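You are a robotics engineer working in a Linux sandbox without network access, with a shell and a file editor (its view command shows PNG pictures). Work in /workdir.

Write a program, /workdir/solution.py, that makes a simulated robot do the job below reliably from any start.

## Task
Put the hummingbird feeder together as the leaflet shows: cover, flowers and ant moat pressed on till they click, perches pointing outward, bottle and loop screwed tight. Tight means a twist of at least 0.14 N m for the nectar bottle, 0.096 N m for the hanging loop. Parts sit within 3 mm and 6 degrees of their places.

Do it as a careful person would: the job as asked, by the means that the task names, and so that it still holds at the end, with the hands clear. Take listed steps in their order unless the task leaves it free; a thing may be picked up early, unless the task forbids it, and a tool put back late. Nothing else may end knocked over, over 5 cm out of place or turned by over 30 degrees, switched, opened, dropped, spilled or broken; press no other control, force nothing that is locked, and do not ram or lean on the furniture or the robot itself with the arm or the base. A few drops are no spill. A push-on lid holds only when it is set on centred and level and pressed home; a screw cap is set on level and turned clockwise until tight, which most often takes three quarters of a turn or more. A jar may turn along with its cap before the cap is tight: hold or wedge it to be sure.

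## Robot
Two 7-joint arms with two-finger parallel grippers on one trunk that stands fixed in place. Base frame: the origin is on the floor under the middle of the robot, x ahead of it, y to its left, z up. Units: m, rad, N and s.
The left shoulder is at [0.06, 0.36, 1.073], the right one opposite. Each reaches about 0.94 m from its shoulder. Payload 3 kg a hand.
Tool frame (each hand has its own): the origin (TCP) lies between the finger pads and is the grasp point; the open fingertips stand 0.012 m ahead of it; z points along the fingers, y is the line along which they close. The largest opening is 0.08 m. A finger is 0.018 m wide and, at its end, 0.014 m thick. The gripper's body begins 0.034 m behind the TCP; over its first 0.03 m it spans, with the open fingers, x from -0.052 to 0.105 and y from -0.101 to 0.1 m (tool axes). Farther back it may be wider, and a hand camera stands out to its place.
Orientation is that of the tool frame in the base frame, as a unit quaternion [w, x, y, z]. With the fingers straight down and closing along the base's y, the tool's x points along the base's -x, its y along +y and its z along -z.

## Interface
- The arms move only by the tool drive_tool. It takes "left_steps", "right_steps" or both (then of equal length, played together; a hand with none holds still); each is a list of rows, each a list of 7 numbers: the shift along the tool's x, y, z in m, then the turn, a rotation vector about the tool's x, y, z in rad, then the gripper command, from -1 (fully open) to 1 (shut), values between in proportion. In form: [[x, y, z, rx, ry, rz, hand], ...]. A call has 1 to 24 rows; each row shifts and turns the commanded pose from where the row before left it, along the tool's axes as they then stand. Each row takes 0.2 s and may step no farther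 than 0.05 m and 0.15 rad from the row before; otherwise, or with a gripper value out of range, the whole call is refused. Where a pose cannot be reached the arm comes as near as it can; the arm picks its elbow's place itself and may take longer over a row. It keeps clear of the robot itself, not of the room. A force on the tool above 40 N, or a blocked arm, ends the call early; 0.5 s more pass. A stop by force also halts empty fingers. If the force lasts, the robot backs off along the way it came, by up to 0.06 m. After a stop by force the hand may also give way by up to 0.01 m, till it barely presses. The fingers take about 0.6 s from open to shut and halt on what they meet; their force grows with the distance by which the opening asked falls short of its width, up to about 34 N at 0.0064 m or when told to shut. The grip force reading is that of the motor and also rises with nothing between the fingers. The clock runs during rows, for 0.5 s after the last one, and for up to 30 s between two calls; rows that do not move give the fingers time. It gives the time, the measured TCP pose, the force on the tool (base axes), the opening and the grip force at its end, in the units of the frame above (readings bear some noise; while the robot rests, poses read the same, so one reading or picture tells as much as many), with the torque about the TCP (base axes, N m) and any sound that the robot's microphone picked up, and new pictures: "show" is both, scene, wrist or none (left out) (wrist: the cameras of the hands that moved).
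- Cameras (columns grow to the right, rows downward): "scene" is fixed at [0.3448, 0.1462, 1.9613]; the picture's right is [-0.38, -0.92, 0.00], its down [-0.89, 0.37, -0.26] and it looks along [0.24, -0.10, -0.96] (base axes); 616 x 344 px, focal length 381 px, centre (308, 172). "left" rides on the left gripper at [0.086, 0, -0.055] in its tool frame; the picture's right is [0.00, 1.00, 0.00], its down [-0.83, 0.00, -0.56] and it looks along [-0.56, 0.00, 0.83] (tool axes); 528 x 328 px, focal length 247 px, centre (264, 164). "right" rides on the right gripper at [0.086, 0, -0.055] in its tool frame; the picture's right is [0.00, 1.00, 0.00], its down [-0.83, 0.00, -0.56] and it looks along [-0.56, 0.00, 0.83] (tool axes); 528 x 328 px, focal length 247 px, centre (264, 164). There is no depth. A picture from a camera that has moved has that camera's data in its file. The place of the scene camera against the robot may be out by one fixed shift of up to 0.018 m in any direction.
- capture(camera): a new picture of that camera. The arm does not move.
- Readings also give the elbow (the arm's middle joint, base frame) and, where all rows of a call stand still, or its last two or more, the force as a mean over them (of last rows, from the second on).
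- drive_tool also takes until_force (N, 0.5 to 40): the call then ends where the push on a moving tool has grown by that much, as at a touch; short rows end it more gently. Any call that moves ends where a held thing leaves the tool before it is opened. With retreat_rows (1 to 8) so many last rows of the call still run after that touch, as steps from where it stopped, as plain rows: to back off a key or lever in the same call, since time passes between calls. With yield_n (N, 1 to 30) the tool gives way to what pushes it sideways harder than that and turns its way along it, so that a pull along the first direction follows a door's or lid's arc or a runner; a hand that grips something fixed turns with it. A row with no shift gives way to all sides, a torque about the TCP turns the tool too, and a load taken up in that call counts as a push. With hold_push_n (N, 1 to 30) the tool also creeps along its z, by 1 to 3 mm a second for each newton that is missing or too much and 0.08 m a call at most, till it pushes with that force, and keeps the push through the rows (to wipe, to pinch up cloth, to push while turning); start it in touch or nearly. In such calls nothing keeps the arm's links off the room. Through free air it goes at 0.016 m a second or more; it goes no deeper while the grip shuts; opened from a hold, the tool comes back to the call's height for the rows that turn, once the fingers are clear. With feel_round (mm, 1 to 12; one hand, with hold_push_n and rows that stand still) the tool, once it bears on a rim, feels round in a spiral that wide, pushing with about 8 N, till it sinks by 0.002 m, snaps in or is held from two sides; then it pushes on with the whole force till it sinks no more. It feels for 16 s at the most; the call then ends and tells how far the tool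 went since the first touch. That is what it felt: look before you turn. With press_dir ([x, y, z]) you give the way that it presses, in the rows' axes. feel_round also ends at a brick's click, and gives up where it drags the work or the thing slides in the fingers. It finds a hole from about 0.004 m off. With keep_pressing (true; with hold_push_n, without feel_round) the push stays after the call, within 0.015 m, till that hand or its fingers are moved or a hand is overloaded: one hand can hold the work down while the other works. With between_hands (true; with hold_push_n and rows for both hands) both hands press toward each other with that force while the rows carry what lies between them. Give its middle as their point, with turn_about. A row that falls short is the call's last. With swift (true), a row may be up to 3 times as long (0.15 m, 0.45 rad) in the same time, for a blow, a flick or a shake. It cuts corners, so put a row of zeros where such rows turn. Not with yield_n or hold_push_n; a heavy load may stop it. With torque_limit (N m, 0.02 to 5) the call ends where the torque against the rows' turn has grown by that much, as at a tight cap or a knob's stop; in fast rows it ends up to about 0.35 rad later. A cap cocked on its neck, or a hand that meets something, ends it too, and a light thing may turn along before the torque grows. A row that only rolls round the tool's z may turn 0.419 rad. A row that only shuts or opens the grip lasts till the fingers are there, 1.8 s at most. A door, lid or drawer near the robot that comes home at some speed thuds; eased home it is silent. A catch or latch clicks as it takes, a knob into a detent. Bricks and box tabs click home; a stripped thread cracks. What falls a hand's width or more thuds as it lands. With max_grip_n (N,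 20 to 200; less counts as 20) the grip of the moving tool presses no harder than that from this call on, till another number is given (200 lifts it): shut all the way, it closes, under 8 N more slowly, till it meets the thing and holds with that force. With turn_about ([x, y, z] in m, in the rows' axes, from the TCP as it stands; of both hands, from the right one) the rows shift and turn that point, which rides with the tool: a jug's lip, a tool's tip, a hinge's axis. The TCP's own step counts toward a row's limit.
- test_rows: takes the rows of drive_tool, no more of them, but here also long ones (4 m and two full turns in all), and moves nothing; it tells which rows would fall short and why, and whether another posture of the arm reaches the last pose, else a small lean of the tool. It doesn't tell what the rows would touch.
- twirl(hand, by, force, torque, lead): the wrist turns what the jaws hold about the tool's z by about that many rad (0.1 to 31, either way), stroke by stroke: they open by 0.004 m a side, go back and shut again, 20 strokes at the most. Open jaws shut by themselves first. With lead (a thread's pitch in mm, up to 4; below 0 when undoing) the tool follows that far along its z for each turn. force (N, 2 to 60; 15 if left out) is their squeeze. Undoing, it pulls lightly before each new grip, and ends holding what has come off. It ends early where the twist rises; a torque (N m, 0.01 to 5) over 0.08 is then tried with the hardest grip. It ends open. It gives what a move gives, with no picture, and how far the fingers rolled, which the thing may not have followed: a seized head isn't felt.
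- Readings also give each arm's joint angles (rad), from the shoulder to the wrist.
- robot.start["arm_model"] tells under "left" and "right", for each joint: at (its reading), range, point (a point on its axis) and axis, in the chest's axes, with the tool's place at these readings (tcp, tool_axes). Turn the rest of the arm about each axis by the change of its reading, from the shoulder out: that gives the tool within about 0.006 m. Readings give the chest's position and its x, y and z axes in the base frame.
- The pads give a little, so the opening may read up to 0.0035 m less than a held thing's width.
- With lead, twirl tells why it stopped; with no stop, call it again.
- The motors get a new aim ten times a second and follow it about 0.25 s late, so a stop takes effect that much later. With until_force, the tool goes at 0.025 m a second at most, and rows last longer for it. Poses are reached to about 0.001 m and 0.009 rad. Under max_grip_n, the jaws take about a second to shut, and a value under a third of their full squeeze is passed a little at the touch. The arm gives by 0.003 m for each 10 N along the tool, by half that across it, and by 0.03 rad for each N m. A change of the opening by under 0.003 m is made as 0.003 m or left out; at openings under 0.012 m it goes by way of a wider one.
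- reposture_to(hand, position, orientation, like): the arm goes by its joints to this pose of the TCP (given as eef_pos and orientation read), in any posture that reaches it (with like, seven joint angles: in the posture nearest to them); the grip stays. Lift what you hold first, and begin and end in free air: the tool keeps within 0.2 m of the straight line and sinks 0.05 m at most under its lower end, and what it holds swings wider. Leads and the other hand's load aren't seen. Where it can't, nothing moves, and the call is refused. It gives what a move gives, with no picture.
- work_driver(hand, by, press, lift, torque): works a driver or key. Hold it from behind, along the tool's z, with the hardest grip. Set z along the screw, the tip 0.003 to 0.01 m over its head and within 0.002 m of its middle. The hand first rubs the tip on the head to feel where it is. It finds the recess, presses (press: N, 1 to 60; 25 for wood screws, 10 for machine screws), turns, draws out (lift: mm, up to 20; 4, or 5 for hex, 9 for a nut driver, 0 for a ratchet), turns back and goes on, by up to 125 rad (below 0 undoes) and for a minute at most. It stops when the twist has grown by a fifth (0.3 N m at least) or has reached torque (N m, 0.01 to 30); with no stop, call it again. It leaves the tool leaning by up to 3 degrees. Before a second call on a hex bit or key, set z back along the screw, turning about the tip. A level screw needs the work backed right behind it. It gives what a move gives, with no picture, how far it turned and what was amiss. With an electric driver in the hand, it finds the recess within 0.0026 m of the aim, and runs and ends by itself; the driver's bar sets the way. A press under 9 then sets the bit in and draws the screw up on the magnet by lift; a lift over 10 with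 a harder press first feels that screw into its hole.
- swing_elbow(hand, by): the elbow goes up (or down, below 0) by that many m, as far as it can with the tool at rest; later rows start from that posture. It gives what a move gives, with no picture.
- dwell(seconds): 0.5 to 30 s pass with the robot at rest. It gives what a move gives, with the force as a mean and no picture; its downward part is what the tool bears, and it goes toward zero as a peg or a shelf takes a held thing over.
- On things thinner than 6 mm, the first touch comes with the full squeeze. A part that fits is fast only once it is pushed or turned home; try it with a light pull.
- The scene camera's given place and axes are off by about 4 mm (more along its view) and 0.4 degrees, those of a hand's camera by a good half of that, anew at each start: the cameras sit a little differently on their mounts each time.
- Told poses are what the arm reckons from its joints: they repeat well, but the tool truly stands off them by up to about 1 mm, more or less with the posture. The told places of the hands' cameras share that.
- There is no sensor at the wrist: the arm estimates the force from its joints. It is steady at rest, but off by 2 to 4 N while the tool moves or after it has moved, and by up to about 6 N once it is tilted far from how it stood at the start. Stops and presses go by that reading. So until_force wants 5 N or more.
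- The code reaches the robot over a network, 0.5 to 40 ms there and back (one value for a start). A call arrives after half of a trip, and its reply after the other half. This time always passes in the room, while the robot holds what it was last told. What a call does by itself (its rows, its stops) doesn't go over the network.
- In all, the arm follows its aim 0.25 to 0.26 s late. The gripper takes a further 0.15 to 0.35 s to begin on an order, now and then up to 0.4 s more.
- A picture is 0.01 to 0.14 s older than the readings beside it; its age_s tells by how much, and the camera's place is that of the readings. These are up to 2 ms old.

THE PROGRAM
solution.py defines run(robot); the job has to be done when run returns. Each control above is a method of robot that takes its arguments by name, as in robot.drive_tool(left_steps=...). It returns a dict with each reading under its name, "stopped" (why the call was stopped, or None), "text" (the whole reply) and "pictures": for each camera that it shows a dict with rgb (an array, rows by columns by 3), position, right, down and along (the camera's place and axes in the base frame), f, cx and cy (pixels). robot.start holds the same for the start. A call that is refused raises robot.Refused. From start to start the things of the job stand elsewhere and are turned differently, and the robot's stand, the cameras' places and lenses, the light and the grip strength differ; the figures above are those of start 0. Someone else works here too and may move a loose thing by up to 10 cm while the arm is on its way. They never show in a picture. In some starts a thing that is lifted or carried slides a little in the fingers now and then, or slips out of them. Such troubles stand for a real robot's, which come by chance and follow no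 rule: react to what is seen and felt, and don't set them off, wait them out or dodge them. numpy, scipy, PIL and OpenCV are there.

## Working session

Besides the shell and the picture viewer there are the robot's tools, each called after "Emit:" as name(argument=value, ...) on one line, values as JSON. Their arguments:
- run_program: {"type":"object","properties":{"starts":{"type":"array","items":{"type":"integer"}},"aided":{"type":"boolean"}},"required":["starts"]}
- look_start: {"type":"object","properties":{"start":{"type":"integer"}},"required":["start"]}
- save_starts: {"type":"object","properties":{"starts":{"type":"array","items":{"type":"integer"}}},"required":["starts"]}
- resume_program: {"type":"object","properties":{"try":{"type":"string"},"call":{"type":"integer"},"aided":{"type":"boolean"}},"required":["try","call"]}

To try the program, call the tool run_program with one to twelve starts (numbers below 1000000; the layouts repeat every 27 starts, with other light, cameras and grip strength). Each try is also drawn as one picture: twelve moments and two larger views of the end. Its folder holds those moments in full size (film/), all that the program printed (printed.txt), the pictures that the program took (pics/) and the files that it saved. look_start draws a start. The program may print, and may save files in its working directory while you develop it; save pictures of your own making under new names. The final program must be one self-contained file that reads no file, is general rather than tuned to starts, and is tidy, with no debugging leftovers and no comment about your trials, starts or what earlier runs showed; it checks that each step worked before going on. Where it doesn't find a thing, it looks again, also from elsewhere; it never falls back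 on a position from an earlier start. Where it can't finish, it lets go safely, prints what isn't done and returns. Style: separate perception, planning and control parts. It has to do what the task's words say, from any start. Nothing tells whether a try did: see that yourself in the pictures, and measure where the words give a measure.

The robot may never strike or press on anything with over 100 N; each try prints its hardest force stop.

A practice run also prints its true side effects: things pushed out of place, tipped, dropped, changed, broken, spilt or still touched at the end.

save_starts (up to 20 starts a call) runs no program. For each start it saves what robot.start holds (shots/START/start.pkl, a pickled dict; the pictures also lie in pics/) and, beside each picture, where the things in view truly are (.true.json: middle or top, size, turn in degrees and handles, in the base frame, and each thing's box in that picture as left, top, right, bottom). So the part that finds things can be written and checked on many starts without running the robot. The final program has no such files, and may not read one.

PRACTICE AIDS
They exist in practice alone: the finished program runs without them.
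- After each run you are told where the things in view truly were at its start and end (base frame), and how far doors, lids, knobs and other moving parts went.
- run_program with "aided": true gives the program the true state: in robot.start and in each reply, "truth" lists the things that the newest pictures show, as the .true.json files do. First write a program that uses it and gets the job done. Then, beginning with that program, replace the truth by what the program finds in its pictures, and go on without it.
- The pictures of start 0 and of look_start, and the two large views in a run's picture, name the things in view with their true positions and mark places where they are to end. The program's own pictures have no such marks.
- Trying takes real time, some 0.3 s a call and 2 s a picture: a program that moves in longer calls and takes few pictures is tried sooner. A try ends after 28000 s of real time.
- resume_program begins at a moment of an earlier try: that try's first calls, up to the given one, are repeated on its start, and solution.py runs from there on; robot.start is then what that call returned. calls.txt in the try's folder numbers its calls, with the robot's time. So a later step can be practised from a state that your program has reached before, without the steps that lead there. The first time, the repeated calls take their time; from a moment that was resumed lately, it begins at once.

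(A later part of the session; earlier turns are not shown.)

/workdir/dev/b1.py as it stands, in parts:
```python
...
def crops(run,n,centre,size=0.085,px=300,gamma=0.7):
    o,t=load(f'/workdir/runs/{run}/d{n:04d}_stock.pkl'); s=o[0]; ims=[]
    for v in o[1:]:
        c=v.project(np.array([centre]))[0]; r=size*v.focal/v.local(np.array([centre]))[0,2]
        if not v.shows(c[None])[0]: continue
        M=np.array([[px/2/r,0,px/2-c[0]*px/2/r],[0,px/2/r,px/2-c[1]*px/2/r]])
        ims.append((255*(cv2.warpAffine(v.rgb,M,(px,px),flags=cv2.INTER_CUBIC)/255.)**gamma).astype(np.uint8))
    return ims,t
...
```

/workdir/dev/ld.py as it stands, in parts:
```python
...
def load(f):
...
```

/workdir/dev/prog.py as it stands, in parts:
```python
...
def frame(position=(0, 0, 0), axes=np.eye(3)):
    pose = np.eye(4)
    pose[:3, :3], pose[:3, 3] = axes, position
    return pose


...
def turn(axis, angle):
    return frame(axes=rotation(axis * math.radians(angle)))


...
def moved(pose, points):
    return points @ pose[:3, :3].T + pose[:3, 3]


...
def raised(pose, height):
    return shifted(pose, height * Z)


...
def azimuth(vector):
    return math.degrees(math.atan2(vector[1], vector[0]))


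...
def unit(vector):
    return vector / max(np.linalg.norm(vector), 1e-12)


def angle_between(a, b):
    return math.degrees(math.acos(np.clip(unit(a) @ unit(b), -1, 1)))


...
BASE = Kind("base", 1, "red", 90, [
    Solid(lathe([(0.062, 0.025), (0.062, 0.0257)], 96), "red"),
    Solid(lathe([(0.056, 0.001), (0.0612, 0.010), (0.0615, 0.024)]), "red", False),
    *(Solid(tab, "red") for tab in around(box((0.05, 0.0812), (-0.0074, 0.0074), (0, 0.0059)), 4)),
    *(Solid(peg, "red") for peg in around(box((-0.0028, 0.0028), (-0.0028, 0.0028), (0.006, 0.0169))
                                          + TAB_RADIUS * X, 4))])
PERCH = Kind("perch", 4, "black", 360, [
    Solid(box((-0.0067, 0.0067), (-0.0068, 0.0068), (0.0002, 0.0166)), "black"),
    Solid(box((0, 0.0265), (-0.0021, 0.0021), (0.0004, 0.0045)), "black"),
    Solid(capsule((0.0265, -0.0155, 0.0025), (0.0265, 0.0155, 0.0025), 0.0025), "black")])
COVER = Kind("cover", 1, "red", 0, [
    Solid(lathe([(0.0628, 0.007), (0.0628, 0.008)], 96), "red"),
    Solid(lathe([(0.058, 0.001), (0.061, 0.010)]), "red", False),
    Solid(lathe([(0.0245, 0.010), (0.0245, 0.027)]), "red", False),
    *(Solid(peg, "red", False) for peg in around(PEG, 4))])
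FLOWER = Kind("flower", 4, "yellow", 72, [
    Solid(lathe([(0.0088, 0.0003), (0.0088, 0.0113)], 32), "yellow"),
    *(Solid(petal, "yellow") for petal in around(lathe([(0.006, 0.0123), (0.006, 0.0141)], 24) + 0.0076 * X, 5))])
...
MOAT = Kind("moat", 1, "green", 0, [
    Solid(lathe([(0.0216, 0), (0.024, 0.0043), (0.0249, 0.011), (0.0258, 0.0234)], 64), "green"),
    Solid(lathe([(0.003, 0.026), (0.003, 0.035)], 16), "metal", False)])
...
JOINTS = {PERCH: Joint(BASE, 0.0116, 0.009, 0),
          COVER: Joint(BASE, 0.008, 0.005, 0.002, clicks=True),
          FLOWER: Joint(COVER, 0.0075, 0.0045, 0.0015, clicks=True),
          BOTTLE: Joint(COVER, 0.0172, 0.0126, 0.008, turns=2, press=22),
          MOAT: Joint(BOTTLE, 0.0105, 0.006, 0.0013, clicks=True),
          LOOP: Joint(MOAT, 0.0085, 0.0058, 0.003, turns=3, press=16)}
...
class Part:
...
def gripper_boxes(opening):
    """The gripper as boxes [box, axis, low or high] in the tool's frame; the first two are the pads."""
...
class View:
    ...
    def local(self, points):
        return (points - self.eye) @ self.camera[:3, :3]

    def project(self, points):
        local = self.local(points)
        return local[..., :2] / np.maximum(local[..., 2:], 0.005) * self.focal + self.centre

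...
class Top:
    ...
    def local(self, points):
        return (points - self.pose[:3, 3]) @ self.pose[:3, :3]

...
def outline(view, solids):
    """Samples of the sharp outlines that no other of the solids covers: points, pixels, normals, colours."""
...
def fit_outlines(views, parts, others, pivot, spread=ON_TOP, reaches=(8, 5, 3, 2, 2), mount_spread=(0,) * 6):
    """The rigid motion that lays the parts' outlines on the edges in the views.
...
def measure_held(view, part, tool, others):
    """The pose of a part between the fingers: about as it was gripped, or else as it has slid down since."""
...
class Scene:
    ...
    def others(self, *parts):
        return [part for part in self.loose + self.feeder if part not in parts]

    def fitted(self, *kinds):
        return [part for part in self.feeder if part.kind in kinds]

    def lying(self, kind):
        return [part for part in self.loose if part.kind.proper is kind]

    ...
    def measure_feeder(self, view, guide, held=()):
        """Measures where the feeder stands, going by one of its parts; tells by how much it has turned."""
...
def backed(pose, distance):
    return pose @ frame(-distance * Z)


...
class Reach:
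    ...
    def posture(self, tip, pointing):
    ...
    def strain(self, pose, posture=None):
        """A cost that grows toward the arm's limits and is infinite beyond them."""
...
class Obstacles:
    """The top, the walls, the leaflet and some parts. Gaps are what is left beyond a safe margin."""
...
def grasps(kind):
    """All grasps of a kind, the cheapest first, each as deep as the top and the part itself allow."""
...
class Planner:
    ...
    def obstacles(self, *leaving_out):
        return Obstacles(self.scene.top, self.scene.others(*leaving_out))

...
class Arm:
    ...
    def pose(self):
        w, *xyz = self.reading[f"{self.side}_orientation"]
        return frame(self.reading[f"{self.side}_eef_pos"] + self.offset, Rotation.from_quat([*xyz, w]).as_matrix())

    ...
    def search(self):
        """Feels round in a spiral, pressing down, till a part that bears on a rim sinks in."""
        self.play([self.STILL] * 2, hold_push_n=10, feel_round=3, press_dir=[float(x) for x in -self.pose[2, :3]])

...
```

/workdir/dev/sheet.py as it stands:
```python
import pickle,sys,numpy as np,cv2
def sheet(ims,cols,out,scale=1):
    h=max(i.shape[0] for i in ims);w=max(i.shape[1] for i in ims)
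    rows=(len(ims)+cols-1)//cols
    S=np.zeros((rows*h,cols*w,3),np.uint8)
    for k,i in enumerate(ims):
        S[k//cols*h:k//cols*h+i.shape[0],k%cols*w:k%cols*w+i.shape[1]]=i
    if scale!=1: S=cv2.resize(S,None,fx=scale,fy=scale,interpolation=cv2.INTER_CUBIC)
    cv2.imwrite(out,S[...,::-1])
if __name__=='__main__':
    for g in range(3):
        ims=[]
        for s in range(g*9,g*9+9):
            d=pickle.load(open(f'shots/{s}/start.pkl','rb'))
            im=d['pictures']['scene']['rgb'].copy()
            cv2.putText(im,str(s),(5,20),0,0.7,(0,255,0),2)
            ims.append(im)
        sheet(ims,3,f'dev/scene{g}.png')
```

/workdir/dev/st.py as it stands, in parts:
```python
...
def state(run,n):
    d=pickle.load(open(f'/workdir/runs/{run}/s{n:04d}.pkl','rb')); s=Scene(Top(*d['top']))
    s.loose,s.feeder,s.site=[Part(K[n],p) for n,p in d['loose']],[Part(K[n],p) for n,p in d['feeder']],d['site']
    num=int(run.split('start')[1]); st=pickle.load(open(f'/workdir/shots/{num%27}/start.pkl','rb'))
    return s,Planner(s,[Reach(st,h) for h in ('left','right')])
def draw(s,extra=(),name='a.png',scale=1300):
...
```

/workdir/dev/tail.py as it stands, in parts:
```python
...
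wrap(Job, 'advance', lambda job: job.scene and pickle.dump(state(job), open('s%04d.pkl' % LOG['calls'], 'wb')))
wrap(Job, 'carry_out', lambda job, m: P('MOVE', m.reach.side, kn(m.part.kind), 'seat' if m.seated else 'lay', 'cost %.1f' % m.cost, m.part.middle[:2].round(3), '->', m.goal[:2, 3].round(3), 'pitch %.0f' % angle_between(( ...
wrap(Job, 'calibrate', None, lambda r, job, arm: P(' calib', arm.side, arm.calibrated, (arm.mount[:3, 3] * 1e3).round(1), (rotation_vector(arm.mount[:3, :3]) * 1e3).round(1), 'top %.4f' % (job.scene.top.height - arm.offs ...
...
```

```bash
cd /workdir/dev; grep -h "MOVE\|stock\|confirm" ../runs/035_start14/log.txt | sed -n 1,40p | cut -c1-250 | sed 's/  */ /g'
```

```text
[17] stock top 0.884 bas[ 0.71 -0.19] per[0.65 0.16] per[0.61 0.22] per[0.66 0.29] per[0.63 0.4 ] cov[0.58 0.01] flo[0.6 0.28] flo[0.55 0.16] flo[0.54 0.28] flo[0.56 0.37] bot[ 0.85 -0.2 ] moa[ 0.71 -0.33] loo[ 0.61 -0.38] 
[17] MOVE right cover lay cost 0.5 [0.578 0.014] -> [ 0.833 -0.368] pitch 0 t140
[33] MOVE right cover lay cost 0.5 [0.58 0.012] -> [ 0.833 -0.368] pitch 0 t186
[52] MOVE right base seat cost 0.0 [ 0.706 -0.185] -> [ 0.616 -0.094] pitch 0 t228
[71] confirm err [-1.3 -1. -1.1] yaw -0.3 tilt 0/0 rel 0.0 0.94/351
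[71] MOVE left perch seat cost 0.6 [0.61 0.219] -> [ 0.618 -0.025] pitch 0 t264
[86] MOVE left perch seat cost 0.6 [0.61 0.219] -> [ 0.619 -0.024] pitch 0 t289
[109] ! confirm the perch is not seen in its place 0.17/166
[130] stock top 0.884 per[0.66 0.15] per[0.66 0.29] per[0.63 0.4 ] cov[ 0.83 -0.37] flo[0.6 0.28] flo[0.55 0.16] flo[0.54 0.28] flo[0.56 0.36] bot[ 0.86 -0.2 ] moa[ 0.71 -0.33] loo[ 0.61 -0.38] 
[130] MOVE left perch seat cost 0.7 [0.63 0.395] -> [ 0.547 -0.089] pitch 0 t410
[154] confirm err [-1.1 -0.3 -0.7] yaw 0.4 tilt 0/0 rel 0.3 0.72/164
[154] MOVE left perch lay cost 1.1 [0.656 0.152] -> [0.619 0.096] pitch 14 t476
[172] MOVE right perch seat cost 0.7 [0.628 0.1 ] -> [ 0.695 -0.109] pitch 0 t511
[196] confirm err [-1.1 -0.4 -0.7] yaw 0.4 tilt 0/0 rel -1.1 0.68/170
[196] MOVE left perch lay cost 1.0 [0.656 0.291] -> [0.619 0.096] pitch 14 t569
[216] MOVE right perch seat cost 0.7 [0.629 0.087] -> [ 0.612 -0.172] pitch 0 t619
[238] confirm err [-0.1 -1. -0.7] yaw -0.4 tilt 0/0 rel 1.1 0.60/168
[238] MOVE right cover seat cost 0.2 [ 0.83 -0.367] -> [ 0.622 -0.099] pitch 0 t676
[261] confirm err [ 0.3 -1.4 0. ] yaw 0.8 tilt 0/0 rel 1.9 1.00/99
[261] MOVE left flower seat cost 0.7 [0.596 0.277] -> [ 0.627 -0.054] pitch 0 t737
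[283] confirm err [-0.3 1.1 -0.3] yaw 0.8 tilt 0/0 rel -16.8 1.00/78
[283] MOVE left flower seat cost 1.0 [0.55 0.157] -> [ 0.62 -0.144] pitch 0 t789
[305] confirm err [ 0.1 0.4 -0.3] yaw 0.6 tilt 0/0 rel -17.8 0.89/94
[305] MOVE left flower seat cost 1.1 [0.539 0.278] -> [ 0.579 -0.096] pitch 10 t841
[325] confirm err [-1.3 0.9 -0.3] yaw 0.8 tilt 0/0 rel 22.1 0.98/95
[325] MOVE left flower seat cost 1.1 [0.558 0.365] -> [ 0.67 -0.107] pitch 10 t881
[347] confirm err [-4.3 -1.1 -0.3] yaw 0.4 tilt 0/0 rel -1.9 0.80/85
[347] MOVE right bottle lay cost 2.0 [ 0.855 -0.202] -> [ 0.853 -0.262] pitch 15 t940
[387] stock top 0.884 bot[ 0.81 -0.24] moa[ 0.71 -0.33] loo[ 0.61 -0.38] 
[387] MOVE right bottle seat cost 0.0 [ 0.81 -0.238] -> [ 0.627 -0.104] pitch 20 t1006
[389] MOVE right bottle seat cost 0.0 [ 0.81 -0.238] -> [ 0.626 -0.102] pitch 20 t1015
[410] confirm err [ 0.1 -2.2 -1. ] yaw -11.4 tilt 0/0 rel -43.1 0.65/358
[481] MOVE right moat seat cost 0.0 [ 0.711 -0.332] -> [ 0.633 -0.1 ] pitch 0 t1256
[506] confirm err [-0.2 -1. -1. ] yaw -0.4 tilt 0/0 rel -44.5 0.75/204
[506] MOVE right loop lay cost 0.0 [ 0.612 -0.377] -> [ 0.617 -0.354] pitch 0 t1323
[524] MOVE right loop seat cost 0.0 [ 0.609 -0.369] -> [ 0.634 -0.1 ] pitch 20 t1352
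[547] ! confirm the feeder is not where it was 
[568] stock top 0.884 loo[0.71 0.26] 
[588] stock top 0.884 loo[0.71 0.26] 
[608] stock top 0.884 loo[0.71 0.26] 
```

```bash
cd /workdir/dev; cat > r1.py <<'E'
from ld import *
import re,collections
rows=collections.defaultdict(list)
for d in sorted(glob.glob(f'/workdir/runs/{sys.argv[1]}*')):
    L=open(d+'/log.txt').read().split('\n')
    for i,l in enumerate(L):
        if ' held [' in l and 'feeder' in L[i+1] and '!' not in L[i+1]:
            n=int(l[1:l.index(']')]); f=glob.glob(f'{d}/d{n:04d}_held.pkl')
            o,t=load(f[0]); part,tool=o[2],o[3]
            g=lambda s:np.array(re.search(r'err \[([^\]]*)\]',s)[1].split(),float)
            try: e=g(l)-g(L[i+1])
            except Exception: continue
            fx=unit(tool[:3,0]*(1,1,0)); fy=np.cross(Z,fx)
            srch=[x for x in L[i+2:i+8] if 'went since' in x]
            s=''
            if srch:
                w=np.array(eval(re.search(r'touch: (\[[^\]]*\])',srch[0])[1]))*1e3; s='search %.1f %.1f %.1f'%(w@fx,w@fy,w[2])
            rows[part.kind.name].append((e@fx,e@fy,e[2]))
            if s or np.hypot(*e[:2])>1.8: print(d[-11:],n,part.kind.name,'fwd %.1f side %.1f z %.1f'%(e@fx,e@fy,e[2]),'pitch %.0f'%np.degrees(np.arcsin(tool[2,0])),s)
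for k,v in rows.items(): print(k,len(v),np.mean(v,0).round(2),np.std(v,0).round(2))
E
python r1.py 035; grep -h calib ../runs/035_start*/log.txt | grep True | sed 's/  */ /g' | cut -c1-110
```

```text
/035_start0 208 flower fwd -0.0 side 0.2 z -0.7 pitch 0 search -0.6 0.3 -6.4
/035_start1 246 flower fwd 1.5 side -1.7 z -0.2 pitch -0 
/035_start1 268 flower fwd 2.0 side -1.2 z -0.4 pitch 10 search 0.3 1.1 -7.5
/035_start1 371 bottle fwd -1.7 side 1.0 z -0.4 pitch 70 search -1.5 -2.6 -7.9
/035_start1 503 loop fwd -1.8 side -0.5 z 0.5 pitch 86 search -0.8 0.6 -5.7
035_start14 97 perch fwd 2.0 side 0.5 z 0.0 pitch -0 search 0.3 -1.3 -4.6
035_start14 273 flower fwd -0.5 side 0.8 z -0.7 pitch -0 search -0.1 -1.1 -6.3
035_start14 401 bottle fwd 2.2 side 0.7 z -2.8 pitch 70 
035_start14 493 moat fwd 0.9 side 0.4 z 0.9 pitch 0 search -1.2 0.8 -8.1
035_start14 536 loop fwd -1.0 side 0.8 z 0.5 pitch 86 search -3.0 1.4 -0.7
035_start15 262 flower fwd -0.9 side -1.8 z -1.5 pitch 0 search -1.0 3.0 -1.4
035_start15 363 bottle fwd 1.8 side -0.1 z -0.9 pitch 70 
035_start16 156 perch fwd 0.7 side -0.3 z -0.1 pitch 0 search 1.6 -0.7 -12.0
035_start17 58 perch fwd 1.6 side -0.1 z 0.3 pitch -0 search 1.1 0.9 -12.1
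035_start17 133 perch fwd 1.9 side 0.2 z 1.0 pitch -0 search 0.8 1.3 -11.9
035_start17 293 flower fwd -2.2 side -0.0 z -0.5 pitch 0 search -0.0 0.1 -6.3
035_start18 148 perch fwd 2.5 side -0.2 z 0.9 pitch -0 search 1.3 -0.5 -12.0
035_start18 299 flower fwd 1.8 side -0.3 z -0.5 pitch -0 
035_start18 321 flower fwd 0.4 side -0.5 z -1.2 pitch 10 search 1.5 -0.4 -7.0
035_start18 500 loop fwd -0.3 side -0.3 z 1.0 pitch 86 search -2.3 1.4 -2.5
035_start18 509 loop fwd -227.2 side -32.0 z 232.1 pitch 86 
/035_start4 111 perch fwd -0.2 side 1.1 z 0.3 pitch -0 search -0.6 0.9 -12.0
/035_start4 196 cover fwd 1.0 side -0.5 z 0.7 pitch -0 search 1.5 -2.6 0.0
/035_start4 251 flower fwd 2.6 side 0.3 z -0.3 pitch 0 search 0.8 -0.7 -7.6
/035_start4 336 bottle fwd -2.2 side 0.1 z -0.9 pitch 70 
/035_start8 282 flower fwd 1.9 side 0.4 z -0.6 pitch -0 
/035_start8 327 flower fwd 0.9 side -0.8 z -1.2 pitch -10 search -0.3 0.5 -6.8
/035_start8 514 loop fwd 1.5 side 0.5 z 0.4 pitch 86 search -2.2 -0.2 -6.4
perch 39 [0.56 0.18 0.12] [0.86 0.64 0.81]
cover 10 [0.05 0.12 0.84] [0.77 0.53 0.5 ]
flower 36 [ 0.36 -0.15 -0.9 ] [1.   0.67 0.5 ]
bottle 8 [ 0.03  0.24 -1.61] [1.48 0.54 0.83]
moat 9 [ 0.21 -0.22  0.79] [0.95 0.49 0.49]
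loop 10 [-22.93  -3.14  23.22] [68.1   9.62 69.63]
[33] calib right True [ 1.2 -1.5 1.8] [ 1.5 -0.2 -2.1] top 0.8844 0.96/1804
[84] calib left True [-1.3 1. 0.8] [ 1.6 0.6 -0. ] top 0.8849 0.90/2023
[33] calib right True [ 0.3 -0. -1. ] [ 1.8 -2.1 0.2] top 0.8850 0.90/1811
[106] calib left True [-3. 0.9 -3. ] [ 1.5 -0.8 -0.9] top 0.8864 0.84/2226
[33] calib right True [ 0.3 -0.3 -0.5] [-1.5 -2.3 1.2] top 0.8841 0.91/1849
[174] calib left True [5.4 0.3 0.1] [-0.7 1.5 -2.5] top 0.8849 0.80/1780
[33] calib right True [-1.7 -1.3 2.8] [ 1.9 8.6 -5.4] top 0.8846 0.84/1812
[86] calib left True [ 1.2 -1. -3.2] [-10. -4.9 1.1] top 0.8867 0.80/2404
[51] calib right True [-0.6 -1. -2.2] [-3.5 -4.1 -0.2] top 0.8848 0.92/1812
[138] calib left True [-1.1 -5.8 1.5] [-6.6 -1.8 -3.3] top 0.8852 0.90/2404
[33] calib right True [-0.3 -0.3 2.5] [3.3 3.7 4.4] top 0.8836 0.97/1835
[86] calib left True [ 2.2 0.7 -1.3] [-4.6 -3.5 2. ] top 0.8852 0.94/2413
[31] calib right True [-2.6 -0.8 -1.4] [-0.3 0.3 1.8] top 0.8851 0.95/1619
[31] calib right True [-0. -3.2 1. ] [3.2 3.8 0.2] top 0.8845 0.95/1604
[115] calib left True [-0.5 0.1 -3.2] [-2. 0.5 2.5] top 0.8848 0.91/2405
[33] calib right True [-1.8 0.5 2.4] [-6.5 0.8 -1.1] top 0.8852 0.90/2699
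[27] calib right True [0.6 2.6 6.5] [ 2. 4.9 -1.4] top 0.8862 0.93/971
[79] calib left True [-1.3 1.1 4. ] [-2.1 -1.1 -0.3] top 0.8859 0.83/2455
[31] calib right True [-0.2 -1.1 0.8] [ 0.7 -1.7 2.6] top 0.8846 0.93/1639
[31] calib right True [-0.6 2. 0.8] [ 0.8 2.6 -2.6] top 0.8854 0.97/1653
[101] calib left True [ 0.7 -1.9 -0.4] [-1. -3.2 1. ] top 0.8854 0.89/2404
```

```bash
cd /workdir/dev; python - <<'E'
import glob,re
for d in sorted(glob.glob('/workdir/runs/0[23]*/log.txt')):
    L=open(d).read().split('\n'); on=False; out=[]
    for l in L:
        if (m:=re.search(r'MOVE (\w+) (\S+) (\w+)',l)): on=m[2]=='loop' and m[3]=='seat'
        if on and (' held [' in l or 'press' in l or 'went since' in l or 'left the tool' in l):
            l=re.sub(r' +',' ',l)
            if ' held [' in l: out.append('\n    '+l[:l.index('tilt')+12])
            elif 'press' in l: out.append('p'+' '.join(l.split()[2:4]))
            elif 'went' in l: out.append('S'+re.search(r'touch: (\[[^\]]*\])',l)[1]+('LEFT' if 'left the tool' in l else ''))
            else: out.append('LEFT')
    if out: print(d.split('/')[-2],' '.join(out))
E
```

```text
026_start2 
    [581] held [-0.4 0.5 0.5] [-2. -0.7 -1.3] w 0.0272 err [ 0.8 -0.5 -1.6] yaw 4.4 tilt 2/0 0.4 p6 0.4 p9 0.1
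030_start11 
    [530] held [-0.1 -1.1 -0.7] [-3.9 -0.3 0.3] w 0.0274 err [1.1 1.2 1.6] yaw 2.7 tilt 0/3 0.6 p6 7.8 p9 7.8 S[0.0024, 0.0001, -0.0067] p9 1.1
030_start12 
    [451] held [-0.1 0. -0.5] [ 0. -0.2 -0. ] w 0.0275 err [-0.1 -0.1 -0.6] yaw -0.3 tilt 1/0 0.7 p6 0.1 p9 0.1
030_start13 
    [433] held [ 0.6 -0.3 1.3] [-0. -0.3 0. ] w 0.0274 err [-0.1 -1.1 -3.6] yaw -0.1 tilt 0/0 0.7 p6 0.9 p9 0.9
030_start3 
    [608] held [ 0. -0. -0.] [ 0. -0. -0.] w 0.0266 err [-0. 1.7 -2. ] yaw -15.2 tilt 0/5 0.3 p6 6.4 p9 6.4 S[-0.0012, -0.0045, -0.004]LEFT p9 -4.2 
    [691] held [-0. 0. -0.] [ 0. -0. 0.] w 0.0266 err [ 0.1 0.6 -0.2] yaw -164.8 tilt 1/4 0.3 p6 7.7 p9 7.6 S[0.0014, -0.0013, -0.0062] p9 1.1
030_start6 
    [751] held [ 0.4 -0.2 0.3] [ 0.6 -0.2 0. ] w 0.0275 err [-0.6 1.1 -0.6] yaw 0.5 tilt 0/2 0.6 p6 2.5 p9 2.5 p16 2.3
030_start7 
    [524] held [0.3 1.2 0.4] [ 4.2 -0. -0.3] w 0.0274 err [0.1 1.3 1.3] yaw -3.6 tilt 1/2 0.6 p6 6.9 p9 1.5 p9 1.5 p16 1.3
030_start9 
    [511] held [ 0.1 -0.9 0.4] [-5.4 -0.1 0.4] w 0.0274 err [-0. 0.7 3.2] yaw 1.0 tilt 0/0 0.7 p6 1.9 p9 1.9 p16 1.7
035_start0 
    [414] held [ 0. -0.9 -0.1] [-1.9 -0.2 0.1] w 0.0276 err [-0.8 -0.3 -1.1] yaw 0.9 tilt 0/0 0.7 p6 1.4 p9 1.4
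035_start1 
    [503] held [0.2 0.8 0.4] [ 4. 0.1 -0.3] w 0.0273 err [ 0.2 -0.2 -2.4] yaw -2.9 tilt 0/2 0.6 p6 7.8 p9 7.8 S[-0.0004, -0.0009, -0.0057] p9 2.2 p16 2.2
035_start14 
    [536] held [-0.8 -3. -0.8] [-19. 3.2 1.7] w 0.0261 err [-0.1 0.1 -0.5] yaw -1.1 tilt 3/4 0.2 p6 7.0 LEFT p9 6.7 S[-0.0009, -0.0032, -0.0007] p9 -6.8
035_start15 
    [500] held [ 0.9 -0.2 1.6] [ 5.7 -0.1 -0.4] w 0.0274 err [-3.1 1.9 0.3] yaw -1.3 tilt 0/1 0.8 p6 6.1 p9 1.1 p9 1.1
035_start16 
    [446] held [ 0.5 -2.2 -0.1] [-15.4 2.4 1.5] w 0.0268 err [-0.1 0.8 -1.5] yaw -1.2 tilt 3/4 0.2 p6 0.8 p9 0.7
035_start18 
    [500] held [ 0.3 -0.3 0.4] [ 2.7 -0.1 -0.3] w 0.0273 err [-1.1 0.4 -0.1] yaw -1.5 tilt 0/3 0.6 p6 7.9 p9 7.9 S[-0.0009, -0.0025, -0.0025]LEFT 
    [509] held [-0. 0. -0.] [-0. 0. -0.] w 0.0 err [ 75.3 -215.3 231. ] yaw 139.5 tilt 0/100 0 p6 -3.3 p9 -4.1 
    [553] held [0.8 1.4 0.3] [16.8 2.4 -1.2] w 0.0267 err [-0.7 0.5 -0.8] yaw 1.2 tilt 2/4 0.1 p6 1.6 p9 1.4
035_start4 
    [487] held [0.8 0.4 1. ] [-0.7 -0.3 -0. ] w 0.0274 err [1.1 1. 1.7] yaw -0.1 tilt 0/0 0.7 p6 5.3 p9 0.2 p9 0.1
035_start8 
    [514] held [0.2 0.3 0.3] [-0.4 0.1 0. ] w 0.0274 err [ 0.6 -0.5 1.3] yaw -0.5 tilt 0/0 0.7 p6 7.5 p9 7.5 S[0.0007, -0.0021, -0.0064] p9 0.9
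```

```bash
cd /workdir/dev; cat > b2.py <<'E'
from ld import *
def crop(v,centre,size,px=400,parts=(),gamma=0.6):
    c=v.project(np.array([centre]))[0]; r=size*v.focal/v.local(np.array([centre]))[0,2]; k=px/2/r
    M=np.array([[k,0,px/2-c[0]*k],[0,k,px/2-c[1]*k]])
    im=(255*(cv2.warpAffine(v.rgb,M,(px,px),flags=cv2.INTER_CUBIC)/255.)**gamma).astype(np.uint8)
    for p in parts:
        solids=p.solids()
        for col in {s.colour for s in solids if s.sharp}:
            try: _,q,_=outline(v,[s for s in solids if s.colour==col])
            except Exception: continue
            for x in ((q-c)*k+px/2).round().astype(int): cv2.circle(im,tuple(x.tolist()),1,(0,255,255),-1)
    return im
if __name__=='__main__':
    ims=[]
    for run,a,b in (('035_start14',526,536),('035_start18',None,500),('035_start8',None,514)):
        fs=sorted(glob.glob(f'/workdir/runs/{run}/d*_measure.pkl')); f=[x for x in fs if int(x[-16:-12])<b][-1]
        o,t=load(f); ims.append(crop(o[1],o[2].middle,0.03))
        o,t=load(f'/workdir/runs/{run}/d{b:04d}_held.pkl'); s,v,p,tool=o
        p.pose=measure_held(v,p,tool,s.others(p))
        ims.append(crop(v,p.position,0.035)); ims.append(crop(v,p.position-0.01*Z,0.05,parts=[p,s.feeder[-1]]))
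    sheet(ims,3,'/workdir/dev/a.png',1)
E
python b2.py
```

```text
(no output)
```

View /workdir/dev/a.png

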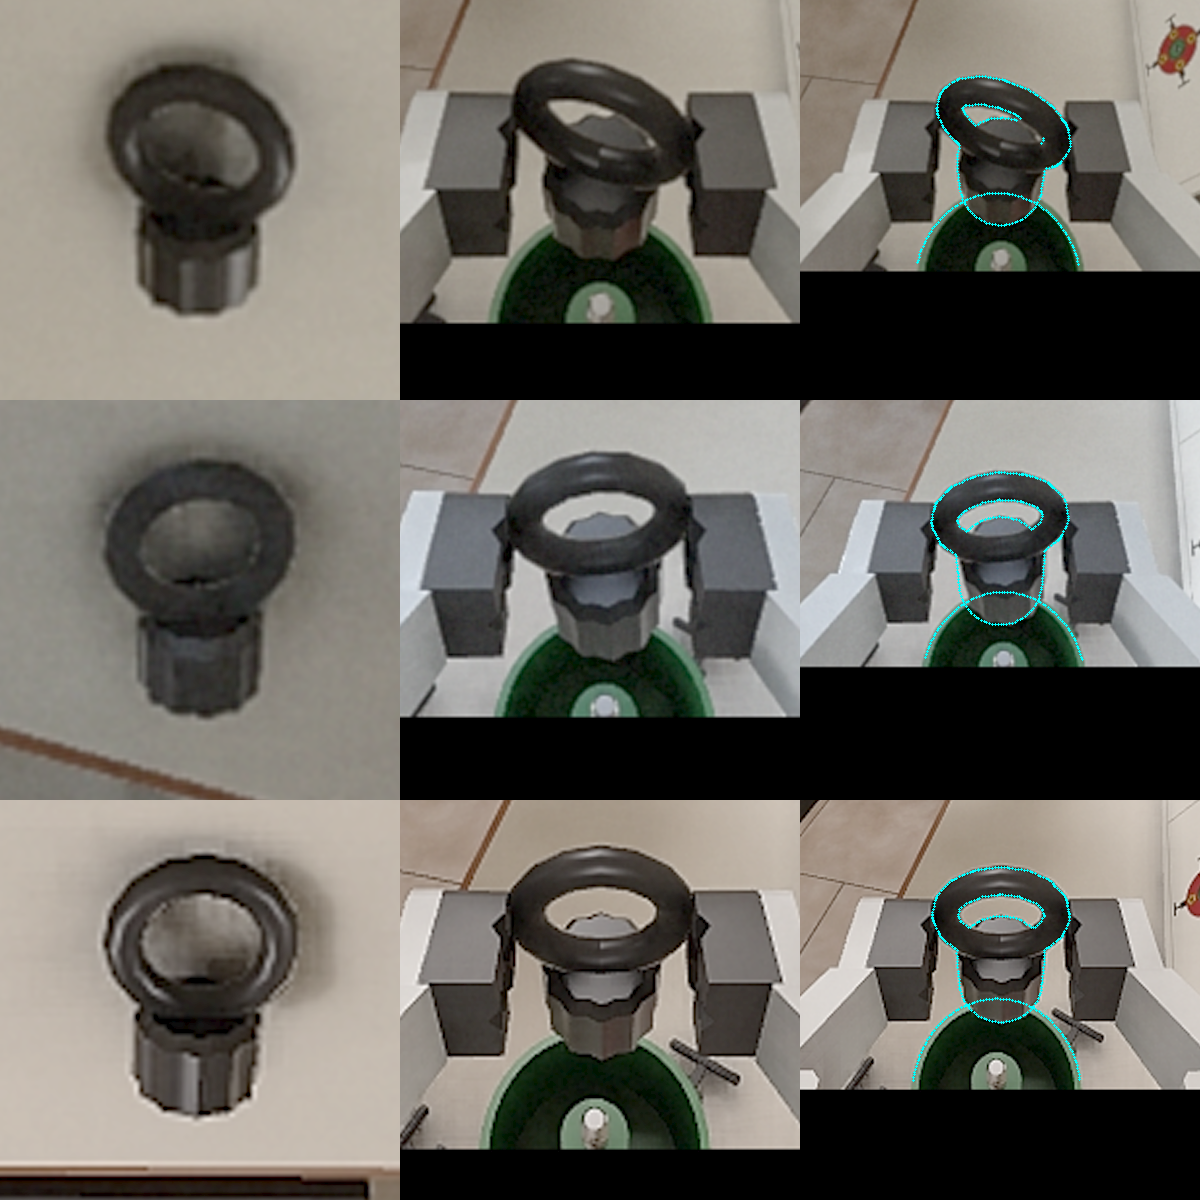

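```bash
cd /workdir/dev; cat > r2.py <<'E'
from ld import *
import re,collections
rows=collections.defaultdict(list)
def terr(part,t):
    T=[x for x in t if part.kind.name in x['name']]
    c=moved(part.pose,(part.kind.points.min(0)+part.kind.points.max(0))/2)
    x=min(T,key=lambda x:np.linalg.norm(c-x['centre'])); return (c-x['centre'])*1e3
for d in sorted(sum((glob.glob(f'/workdir/runs/{a}*') for a in sys.argv[1:]),[])):
    for f in sorted(glob.glob(f'{d}/d*_held.pkl')):
        (s,v,part,tool),t=load(f)
        if part.kind not in (PERCH,FLOWER,MOAT): continue
        fx=unit(tool[:3,0]*(1,1,0)); B=np.c_[fx,np.cross(Z,fx),Z]
        try:
            e0=terr(part,t)@B; part.pose=measure_held(v,part,tool,s.others(part)); e1=terr(part,t)@B
            onto=s.fitted(JOINTS[part.kind].onto)[0]; f0=terr(onto,t)@B; s.measure_feeder(v,onto,[part]); f1=terr(onto,t)@B
        except (Trouble,ValueError): continue
        if np.abs(e0).max()<5: rows[part.kind.name].append(np.r_[e0,e1,f0,f1,e0-f1,e1-f1])
np.set_printoptions(linewidth=200,suppress=True)
print('held before | held after | feeder before | feeder after | before-feeder | after-feeder')
for k,v in rows.items(): print(k,len(v)); print('  mean',np.mean(v,0).round(2).reshape(-1,3).tolist()); print('  std ',np.std(v,0).round(2).reshape(-1,3).tolist())
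E
OMP_NUM_THREADS=1 python r2.py 035
```

```text
held before | held after | feeder before | feeder after | before-feeder | after-feeder
perch 39
  mean [[-0.02, 0.0, 0.2], [0.35, 0.0, -0.01], [0.01, -0.29, -0.18], [-0.21, -0.18, -0.18], [0.19, 0.18, 0.38], [0.56, 0.18, 0.17]]
  std  [[0.74, 0.41, 1.87], [0.78, 0.55, 1.83], [1.3, 1.65, 1.62], [1.01, 0.7, 1.62], [1.04, 0.77, 0.97], [0.87, 0.64, 0.8]]
flower 36
  mean [[0.35, -0.04, 0.09], [0.93, -0.24, -0.07], [0.64, -0.12, 0.83], [0.57, -0.09, 0.83], [-0.22, 0.05, -0.75], [0.36, -0.15, -0.9]]
  std  [[1.33, 0.56, 1.75], [1.21, 0.77, 1.66], [1.88, 0.86, 1.66], [1.03, 1.0, 1.66], [1.35, 0.88, 0.73], [1.0, 0.68, 0.51]]
moat 9
  mean [[-0.44, -0.05, 0.27], [0.4, -0.04, 0.82], [-0.09, -0.09, 0.11], [0.18, 0.19, 0.06], [-0.62, -0.24, 0.21], [0.21, -0.23, 0.76]]
  std  [[1.0, 0.27, 1.96], [0.83, 0.61, 2.11], [1.16, 0.44, 1.91], [1.3, 0.53, 1.89], [1.45, 0.59, 0.29], [0.94, 0.49, 0.46]]
```

```bash
cd /workdir/dev; cat > r3.py <<'E'
from ld import *
import re,collections,prog
def terr(part,t):
    T=[x for x in t if part.kind.name in x['name']]
    c=moved(part.pose,(part.kind.points.min(0)+part.kind.points.max(0))/2)
    x=min(T,key=lambda x:np.linalg.norm(c-x['centre'])); return (c-x['centre'])*1e3
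rows=collections.defaultdict(lambda:collections.defaultdict(list))
for d in sorted(sum((glob.glob(f'/workdir/runs/{a}*') for a in sys.argv[1:]),[])):
    for f in sorted(glob.glob(f'{d}/d*_held.pkl')):
        (s,v,part,tool),t=load(f)
        if part.kind not in (PERCH,FLOWER): continue
        fx=unit(tool[:3,0]*(1,1,0)); B=np.c_[fx,np.cross(Z,fx),Z]
        try:
            e0=terr(part,t)@B
            if np.abs(e0).max()>5: continue
            onto=s.fitted(JOINTS[part.kind].onto)[0]; s.measure_feeder(v,onto,[part])
        except (Trouble,ValueError): continue
        pivot=frame(tool[:3,3])@turn(Z,azimuth(tool[:3,0])); H={}; F={}
        for name,sp in dict(now=(.0007,.0005,.0005),zfree=(.0007,.0005,.001),xfree=(.0015,.0005,.0005),both=(.0015,.0005,.0015),tight=(.0004,.0003,.0005)).items():
            fit=fit_outlines([v],[part],s.others(part),pivot,(*sp,0.004,0.01,0.04),(5,3,2,2)); H[name]=terr(Part(part.kind,fit.motion@part.pose),t)@B
        parts=s.fitted(BASE,COVER,FLOWER)
        for name,z in dict(fix=0,z05=.0005,z15=.0015).items():
            fit=fit_outlines([v],parts,s.others(*parts),onto.pose,(.003,.003,z,0,0,.05)); F[name]=terr(Part(onto.kind,fit.motion@onto.pose),t)@B
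        for a in H:
            for b in F: rows[part.kind.name][a,b].append(H[a]-F[b])
for k,r in rows.items():
    print(k)
    for ab,v in r.items(): print('  ',ab,np.mean(v,0).round(2),np.std(v,0).round(2))
E
OMP_NUM_THREADS=1 python r3.py 035
```

```text
perch
   ('now', 'fix') [0.54 0.18 0.31] [0.91 0.64 0.92]
   ('now', 'z05') [0.52 0.17 0.29] [0.85 0.64 0.9 ]
   ('now', 'z15') [0.53 0.17 0.28] [0.89 0.65 0.95]
   ('zfree', 'fix') [0.5  0.18 0.27] [0.91 0.64 0.91]
   ('zfree', 'z05') [0.47 0.17 0.25] [0.85 0.64 0.9 ]
   ('zfree', 'z15') [0.48 0.17 0.24] [0.9  0.65 0.95]
   ('xfree', 'fix') [0.66 0.18 0.4 ] [0.92 0.64 0.9 ]
   ('xfree', 'z05') [0.63 0.17 0.38] [0.86 0.64 0.89]
   ('xfree', 'z15') [0.64 0.17 0.37] [0.89 0.65 0.93]
   ('both', 'fix') [0.63 0.18 0.36] [0.91 0.64 0.82]
   ('both', 'z05') [0.6  0.17 0.33] [0.84 0.64 0.79]
   ('both', 'z15') [0.61 0.17 0.32] [0.86 0.65 0.84]
   ('tight', 'fix') [0.41 0.17 0.21] [0.91 0.64 0.98]
   ('tight', 'z05') [0.38 0.17 0.19] [0.86 0.65 0.97]
   ('tight', 'z15') [0.39 0.17 0.18] [0.92 0.65 1.01]
flower
   ('now', 'fix') [ 0.32 -0.11 -0.82] [1.06 0.7  0.71]
   ('now', 'z05') [ 0.44 -0.13 -0.36] [1.07 0.68 0.76]
   ('now', 'z15') [ 0.5  -0.14 -0.16] [1.07 0.68 0.9 ]
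   ('zfree', 'fix') [ 0.3  -0.12 -0.82] [1.15 0.7  0.73]
   ('zfree', 'z05') [ 0.41 -0.14 -0.37] [1.13 0.68 0.76]
   ('zfree', 'z15') [ 0.48 -0.15 -0.17] [1.14 0.68 0.89]
   ('xfree', 'fix') [ 0.7  -0.14 -0.66] [0.95 0.66 0.67]
   ('xfree', 'z05') [ 0.82 -0.16 -0.21] [0.98 0.64 0.7 ]
   ('xfree', 'z15') [ 0.89 -0.16 -0.01] [1.   0.64 0.84]
   ('both', 'fix') [ 0.88 -0.14 -0.51] [1.13 0.66 0.7 ]
   ('both', 'z05') [ 0.99 -0.16 -0.06] [1.11 0.64 0.65]
   ('both', 'z15') [ 1.06 -0.17  0.14] [1.12 0.64 0.75]
   ('tight', 'fix') [ 0.03 -0.07 -0.97] [1.18 0.71 0.76]
   ('tight', 'z05') [ 0.15 -0.09 -0.52] [1.16 0.68 0.83]
   ('tight', 'z15') [ 0.22 -0.1  -0.32] [1.16 0.68 0.97]
```

```bash
cd /workdir/dev; cat d4.py; ls ../runs/035_start10/s0* | tail -2; ls ../runs/035_start14/s0* | tail -1; cat > a1.py <<'E'
from st import *
ims=[]
for run in ('035_start10','035_start14'):
    n=int(sorted(glob.glob(f'/workdir/runs/{run}/s0*.pkl'))[-1][-8:-4]); s,pl=state(run,n); ims.append(draw(s,scale=1000))
sheet(ims,1,'/workdir/dev/a.png',1)
E
python a1.py
```

```text
from st import *
from t6 import layout, simulate
def why(pl,p):
    ob=Obstacles(pl.scene.top,[]); r=pl.reaches[1]; rows=[]
    for g in grasps(p.kind):
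        tool=p.pose@g.pose; poses=[tool, raised(tool, 0.02), *(backed(tool, d) for d in (0.015, 0.04, 0.075))]
        ps=[r.posture(q[:3,3],q[:3,2]) for q in poses]; st=max(q.stretch for q in ps); strain=max(r.strain(q) for q in poses)
        gaps=[min(ob.gaps(q,po,gripper_boxes(g.opening))) for q,po in zip(poses,ps)]
        rows.append((max(st-r.STRETCH,-min(gaps)),'facing %4.0f tilt %2.0f toward %4.0f cost %.1f stretch %.3f strain %.1f'%(azimuth(tool[:3,0]),angle_between(tool[:3,2],-Z),azimuth(tool[:3,2]),g.cost,st,strain),(np.array(gaps)*1e3).round(1)))
    for x in sorted(rows,key=lambda x:x[0])[:8]: print('%.4f'%x[0],x[1],x[2])
s,pl=state('021_start17',0); why(pl,s.lying(LOOP)[0])
st,sc=layout(10); pl=Planner(sc,[Reach(st,h) for h in ('left','right')]); why(pl,max(sc.lying(PERCH),key=lambda p:p.middle[0]))
../runs/035_start10/s0354.pkl
../runs/035_start10/s0374.pkl
../runs/035_start14/s0729.pkl
```

View /workdir/dev/a.png

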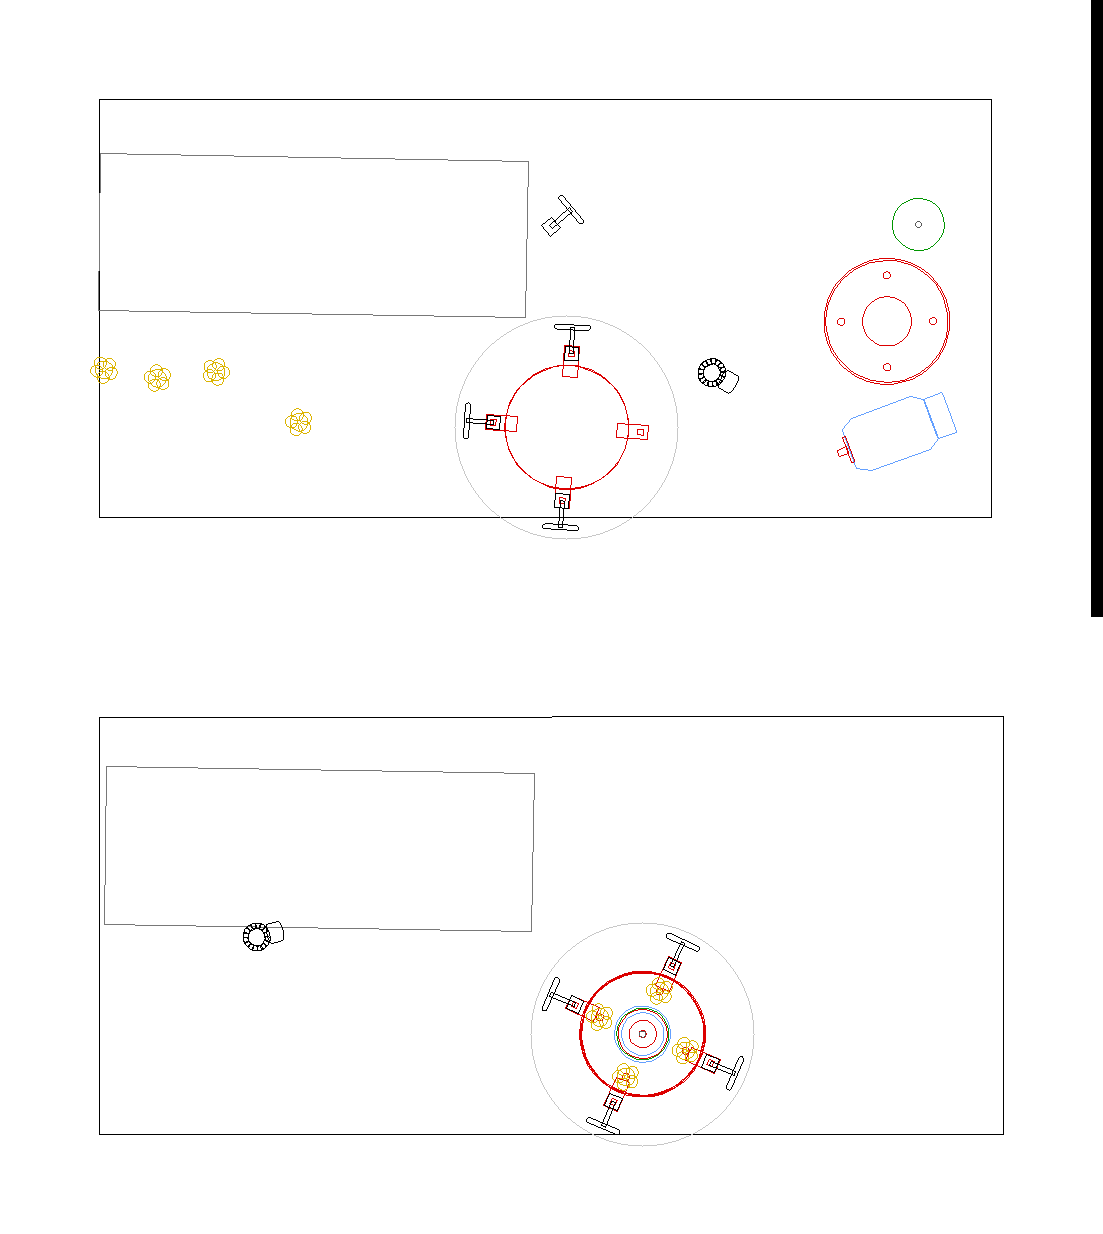

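```bash
cd /workdir/dev; cat > a2.py <<'E'
from st import *
def why(pl,p,r,ob):
    rows=[]
    for g in grasps(p.kind):
        tool=p.pose@g.pose; poses=[tool, raised(tool, 0.02), *(backed(tool, d) for d in (0.015, 0.04, 0.075))]
        ps=[r.posture(q[:3,3],q[:3,2]) for q in poses]; st=max(q.stretch for q in ps); strain=max(r.strain(q) for q in poses)
        gaps=[min(ob.gaps(q,po,gripper_boxes(g.opening))) for q,po in zip(poses,ps)]
        rows.append((max(st-r.STRETCH,-min(gaps))+(strain==math.inf and st<r.STRETCH),'facing %4.0f tilt %2.0f toward %4.0f cost %.1f stretch %.3f strain %.1f'%(azimuth(tool[:3,0]),angle_between(tool[:3,2],-Z),azimuth(tool[:3,2]),g.cost,st,strain),(np.array(gaps)*1e3).round(1)))
    for x in sorted(rows,key=lambda x:x[0])[:5]: print('%.4f'%x[0],x[1],x[2])
if __name__=='__main__':
    s,pl=state('035_start10',374); p=s.lying(PERCH)[0]; print(p.position,azimuth(p.pose[:3,0]),s.top.leaflet)
    why(pl,p,pl.reaches[1],Obstacles(s.top,[])); print(); why(pl,p,pl.reaches[1],pl.obstacles(p))
    o,t=load('/workdir/runs/035_start10/d0017_stock.pkl'); print([(x['name'],x['centre'],x['size'],x['yaw']) for x in t if 'perch' in x['name'] or 'leaf' in x['name']])
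    import json
    for f in glob.glob('/workdir/shots/10/pics/*scene*true.json'): print([(x['name'],x.get('centre'),x['size'],x['yaw']) for x in json.load(open(f)) if 'perch' in x['name'] or 'leaf' in x['name']])
    from b1 import crops
    a,t=crops('035_start10',17,(0.85,-0.07,0.93),0.16,400); sheet(a[-6:],3,'/workdir/dev/a.png',1)
E
OMP_NUM_THREADS=1 python a2.py
```

```text
[ 0.8514008  -0.07898363  0.886     ] -50.0 [[ 0.77120608  0.37471996  0.886     ]
 [ 0.76062273 -0.05314917  0.886     ]
 [ 0.91686587 -0.05701385  1.156     ]
 [ 0.92744922  0.37085528  1.156     ]]
0.0018 facing -108 tilt 27 toward   72 cost 3.8 stretch 0.703 strain 0.5 [-1.8 -0.7  5.4  5.4 21.3]
0.0039 facing   72 tilt 54 toward   72 cost 4.6 stretch 0.679 strain 0.0 [-1.9 -3.9  5.  25.  30. ]
0.0057 facing   56 tilt 54 toward   56 cost 4.6 stretch 0.662 strain 0.0 [ 0.9 -5.7  3.  23.4 30. ]
0.0060 facing  -50 tilt 14 toward   40 cost 0.7 stretch 0.707 strain 0.6 [-6. -6. -6. -6. -6.]
0.0060 facing  -52 tilt 17 toward    4 cost 1.0 stretch 0.695 strain 0.3 [-6. -6. -6. -6. -6.]

0.0018 facing -108 tilt 27 toward   72 cost 3.8 stretch 0.703 strain 0.5 [-1.8 -0.7  5.4  5.4 21.3]
0.0039 facing   72 tilt 54 toward   72 cost 4.6 stretch 0.679 strain 0.0 [-1.9 -3.9  5.  25.  30. ]
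0.0057 facing   56 tilt 54 toward   56 cost 4.6 stretch 0.662 strain 0.0 [ 0.9 -5.7  3.  21.8 30. ]
0.0060 facing  -50 tilt 14 toward   40 cost 0.7 stretch 0.707 strain 0.6 [-6. -6. -6. -6. -6.]
0.0060 facing  -52 tilt 17 toward    4 cost 1.0 stretch 0.695 strain 0.3 [-6. -6. -6. -6. -6.]
[('feeder perch', [0.858, -0.087, 0.893], [0.036, 0.036, 0.017], -57.0), ('feeder perch', [0.724, 0.197, 0.893], [0.036, 0.036, 0.017], -54.0), ('feeder perch', [0.771, -0.112, 0.893], [0.036, 0.036, 0.017], -25.0), ('feeder perch', [0.598, 0.129, 0.893], [0.036, 0.036, 0.017], -106.0)]Traceback (most recent call last):
  File "/workdir/dev/a2.py", line 15, in <module>
    for f in glob.glob('/workdir/shots/10/pics/*scene*true.json'): print([(x['name'],x.get('centre'),x['size'],x['yaw']) for x in json.load(open(f)) if 'perch' in x['name'] or 'leaf' in x['name']])
                                                                                                                                                                   ~^^^^^^^^
TypeError: string indices must be integers, not 'str'
```

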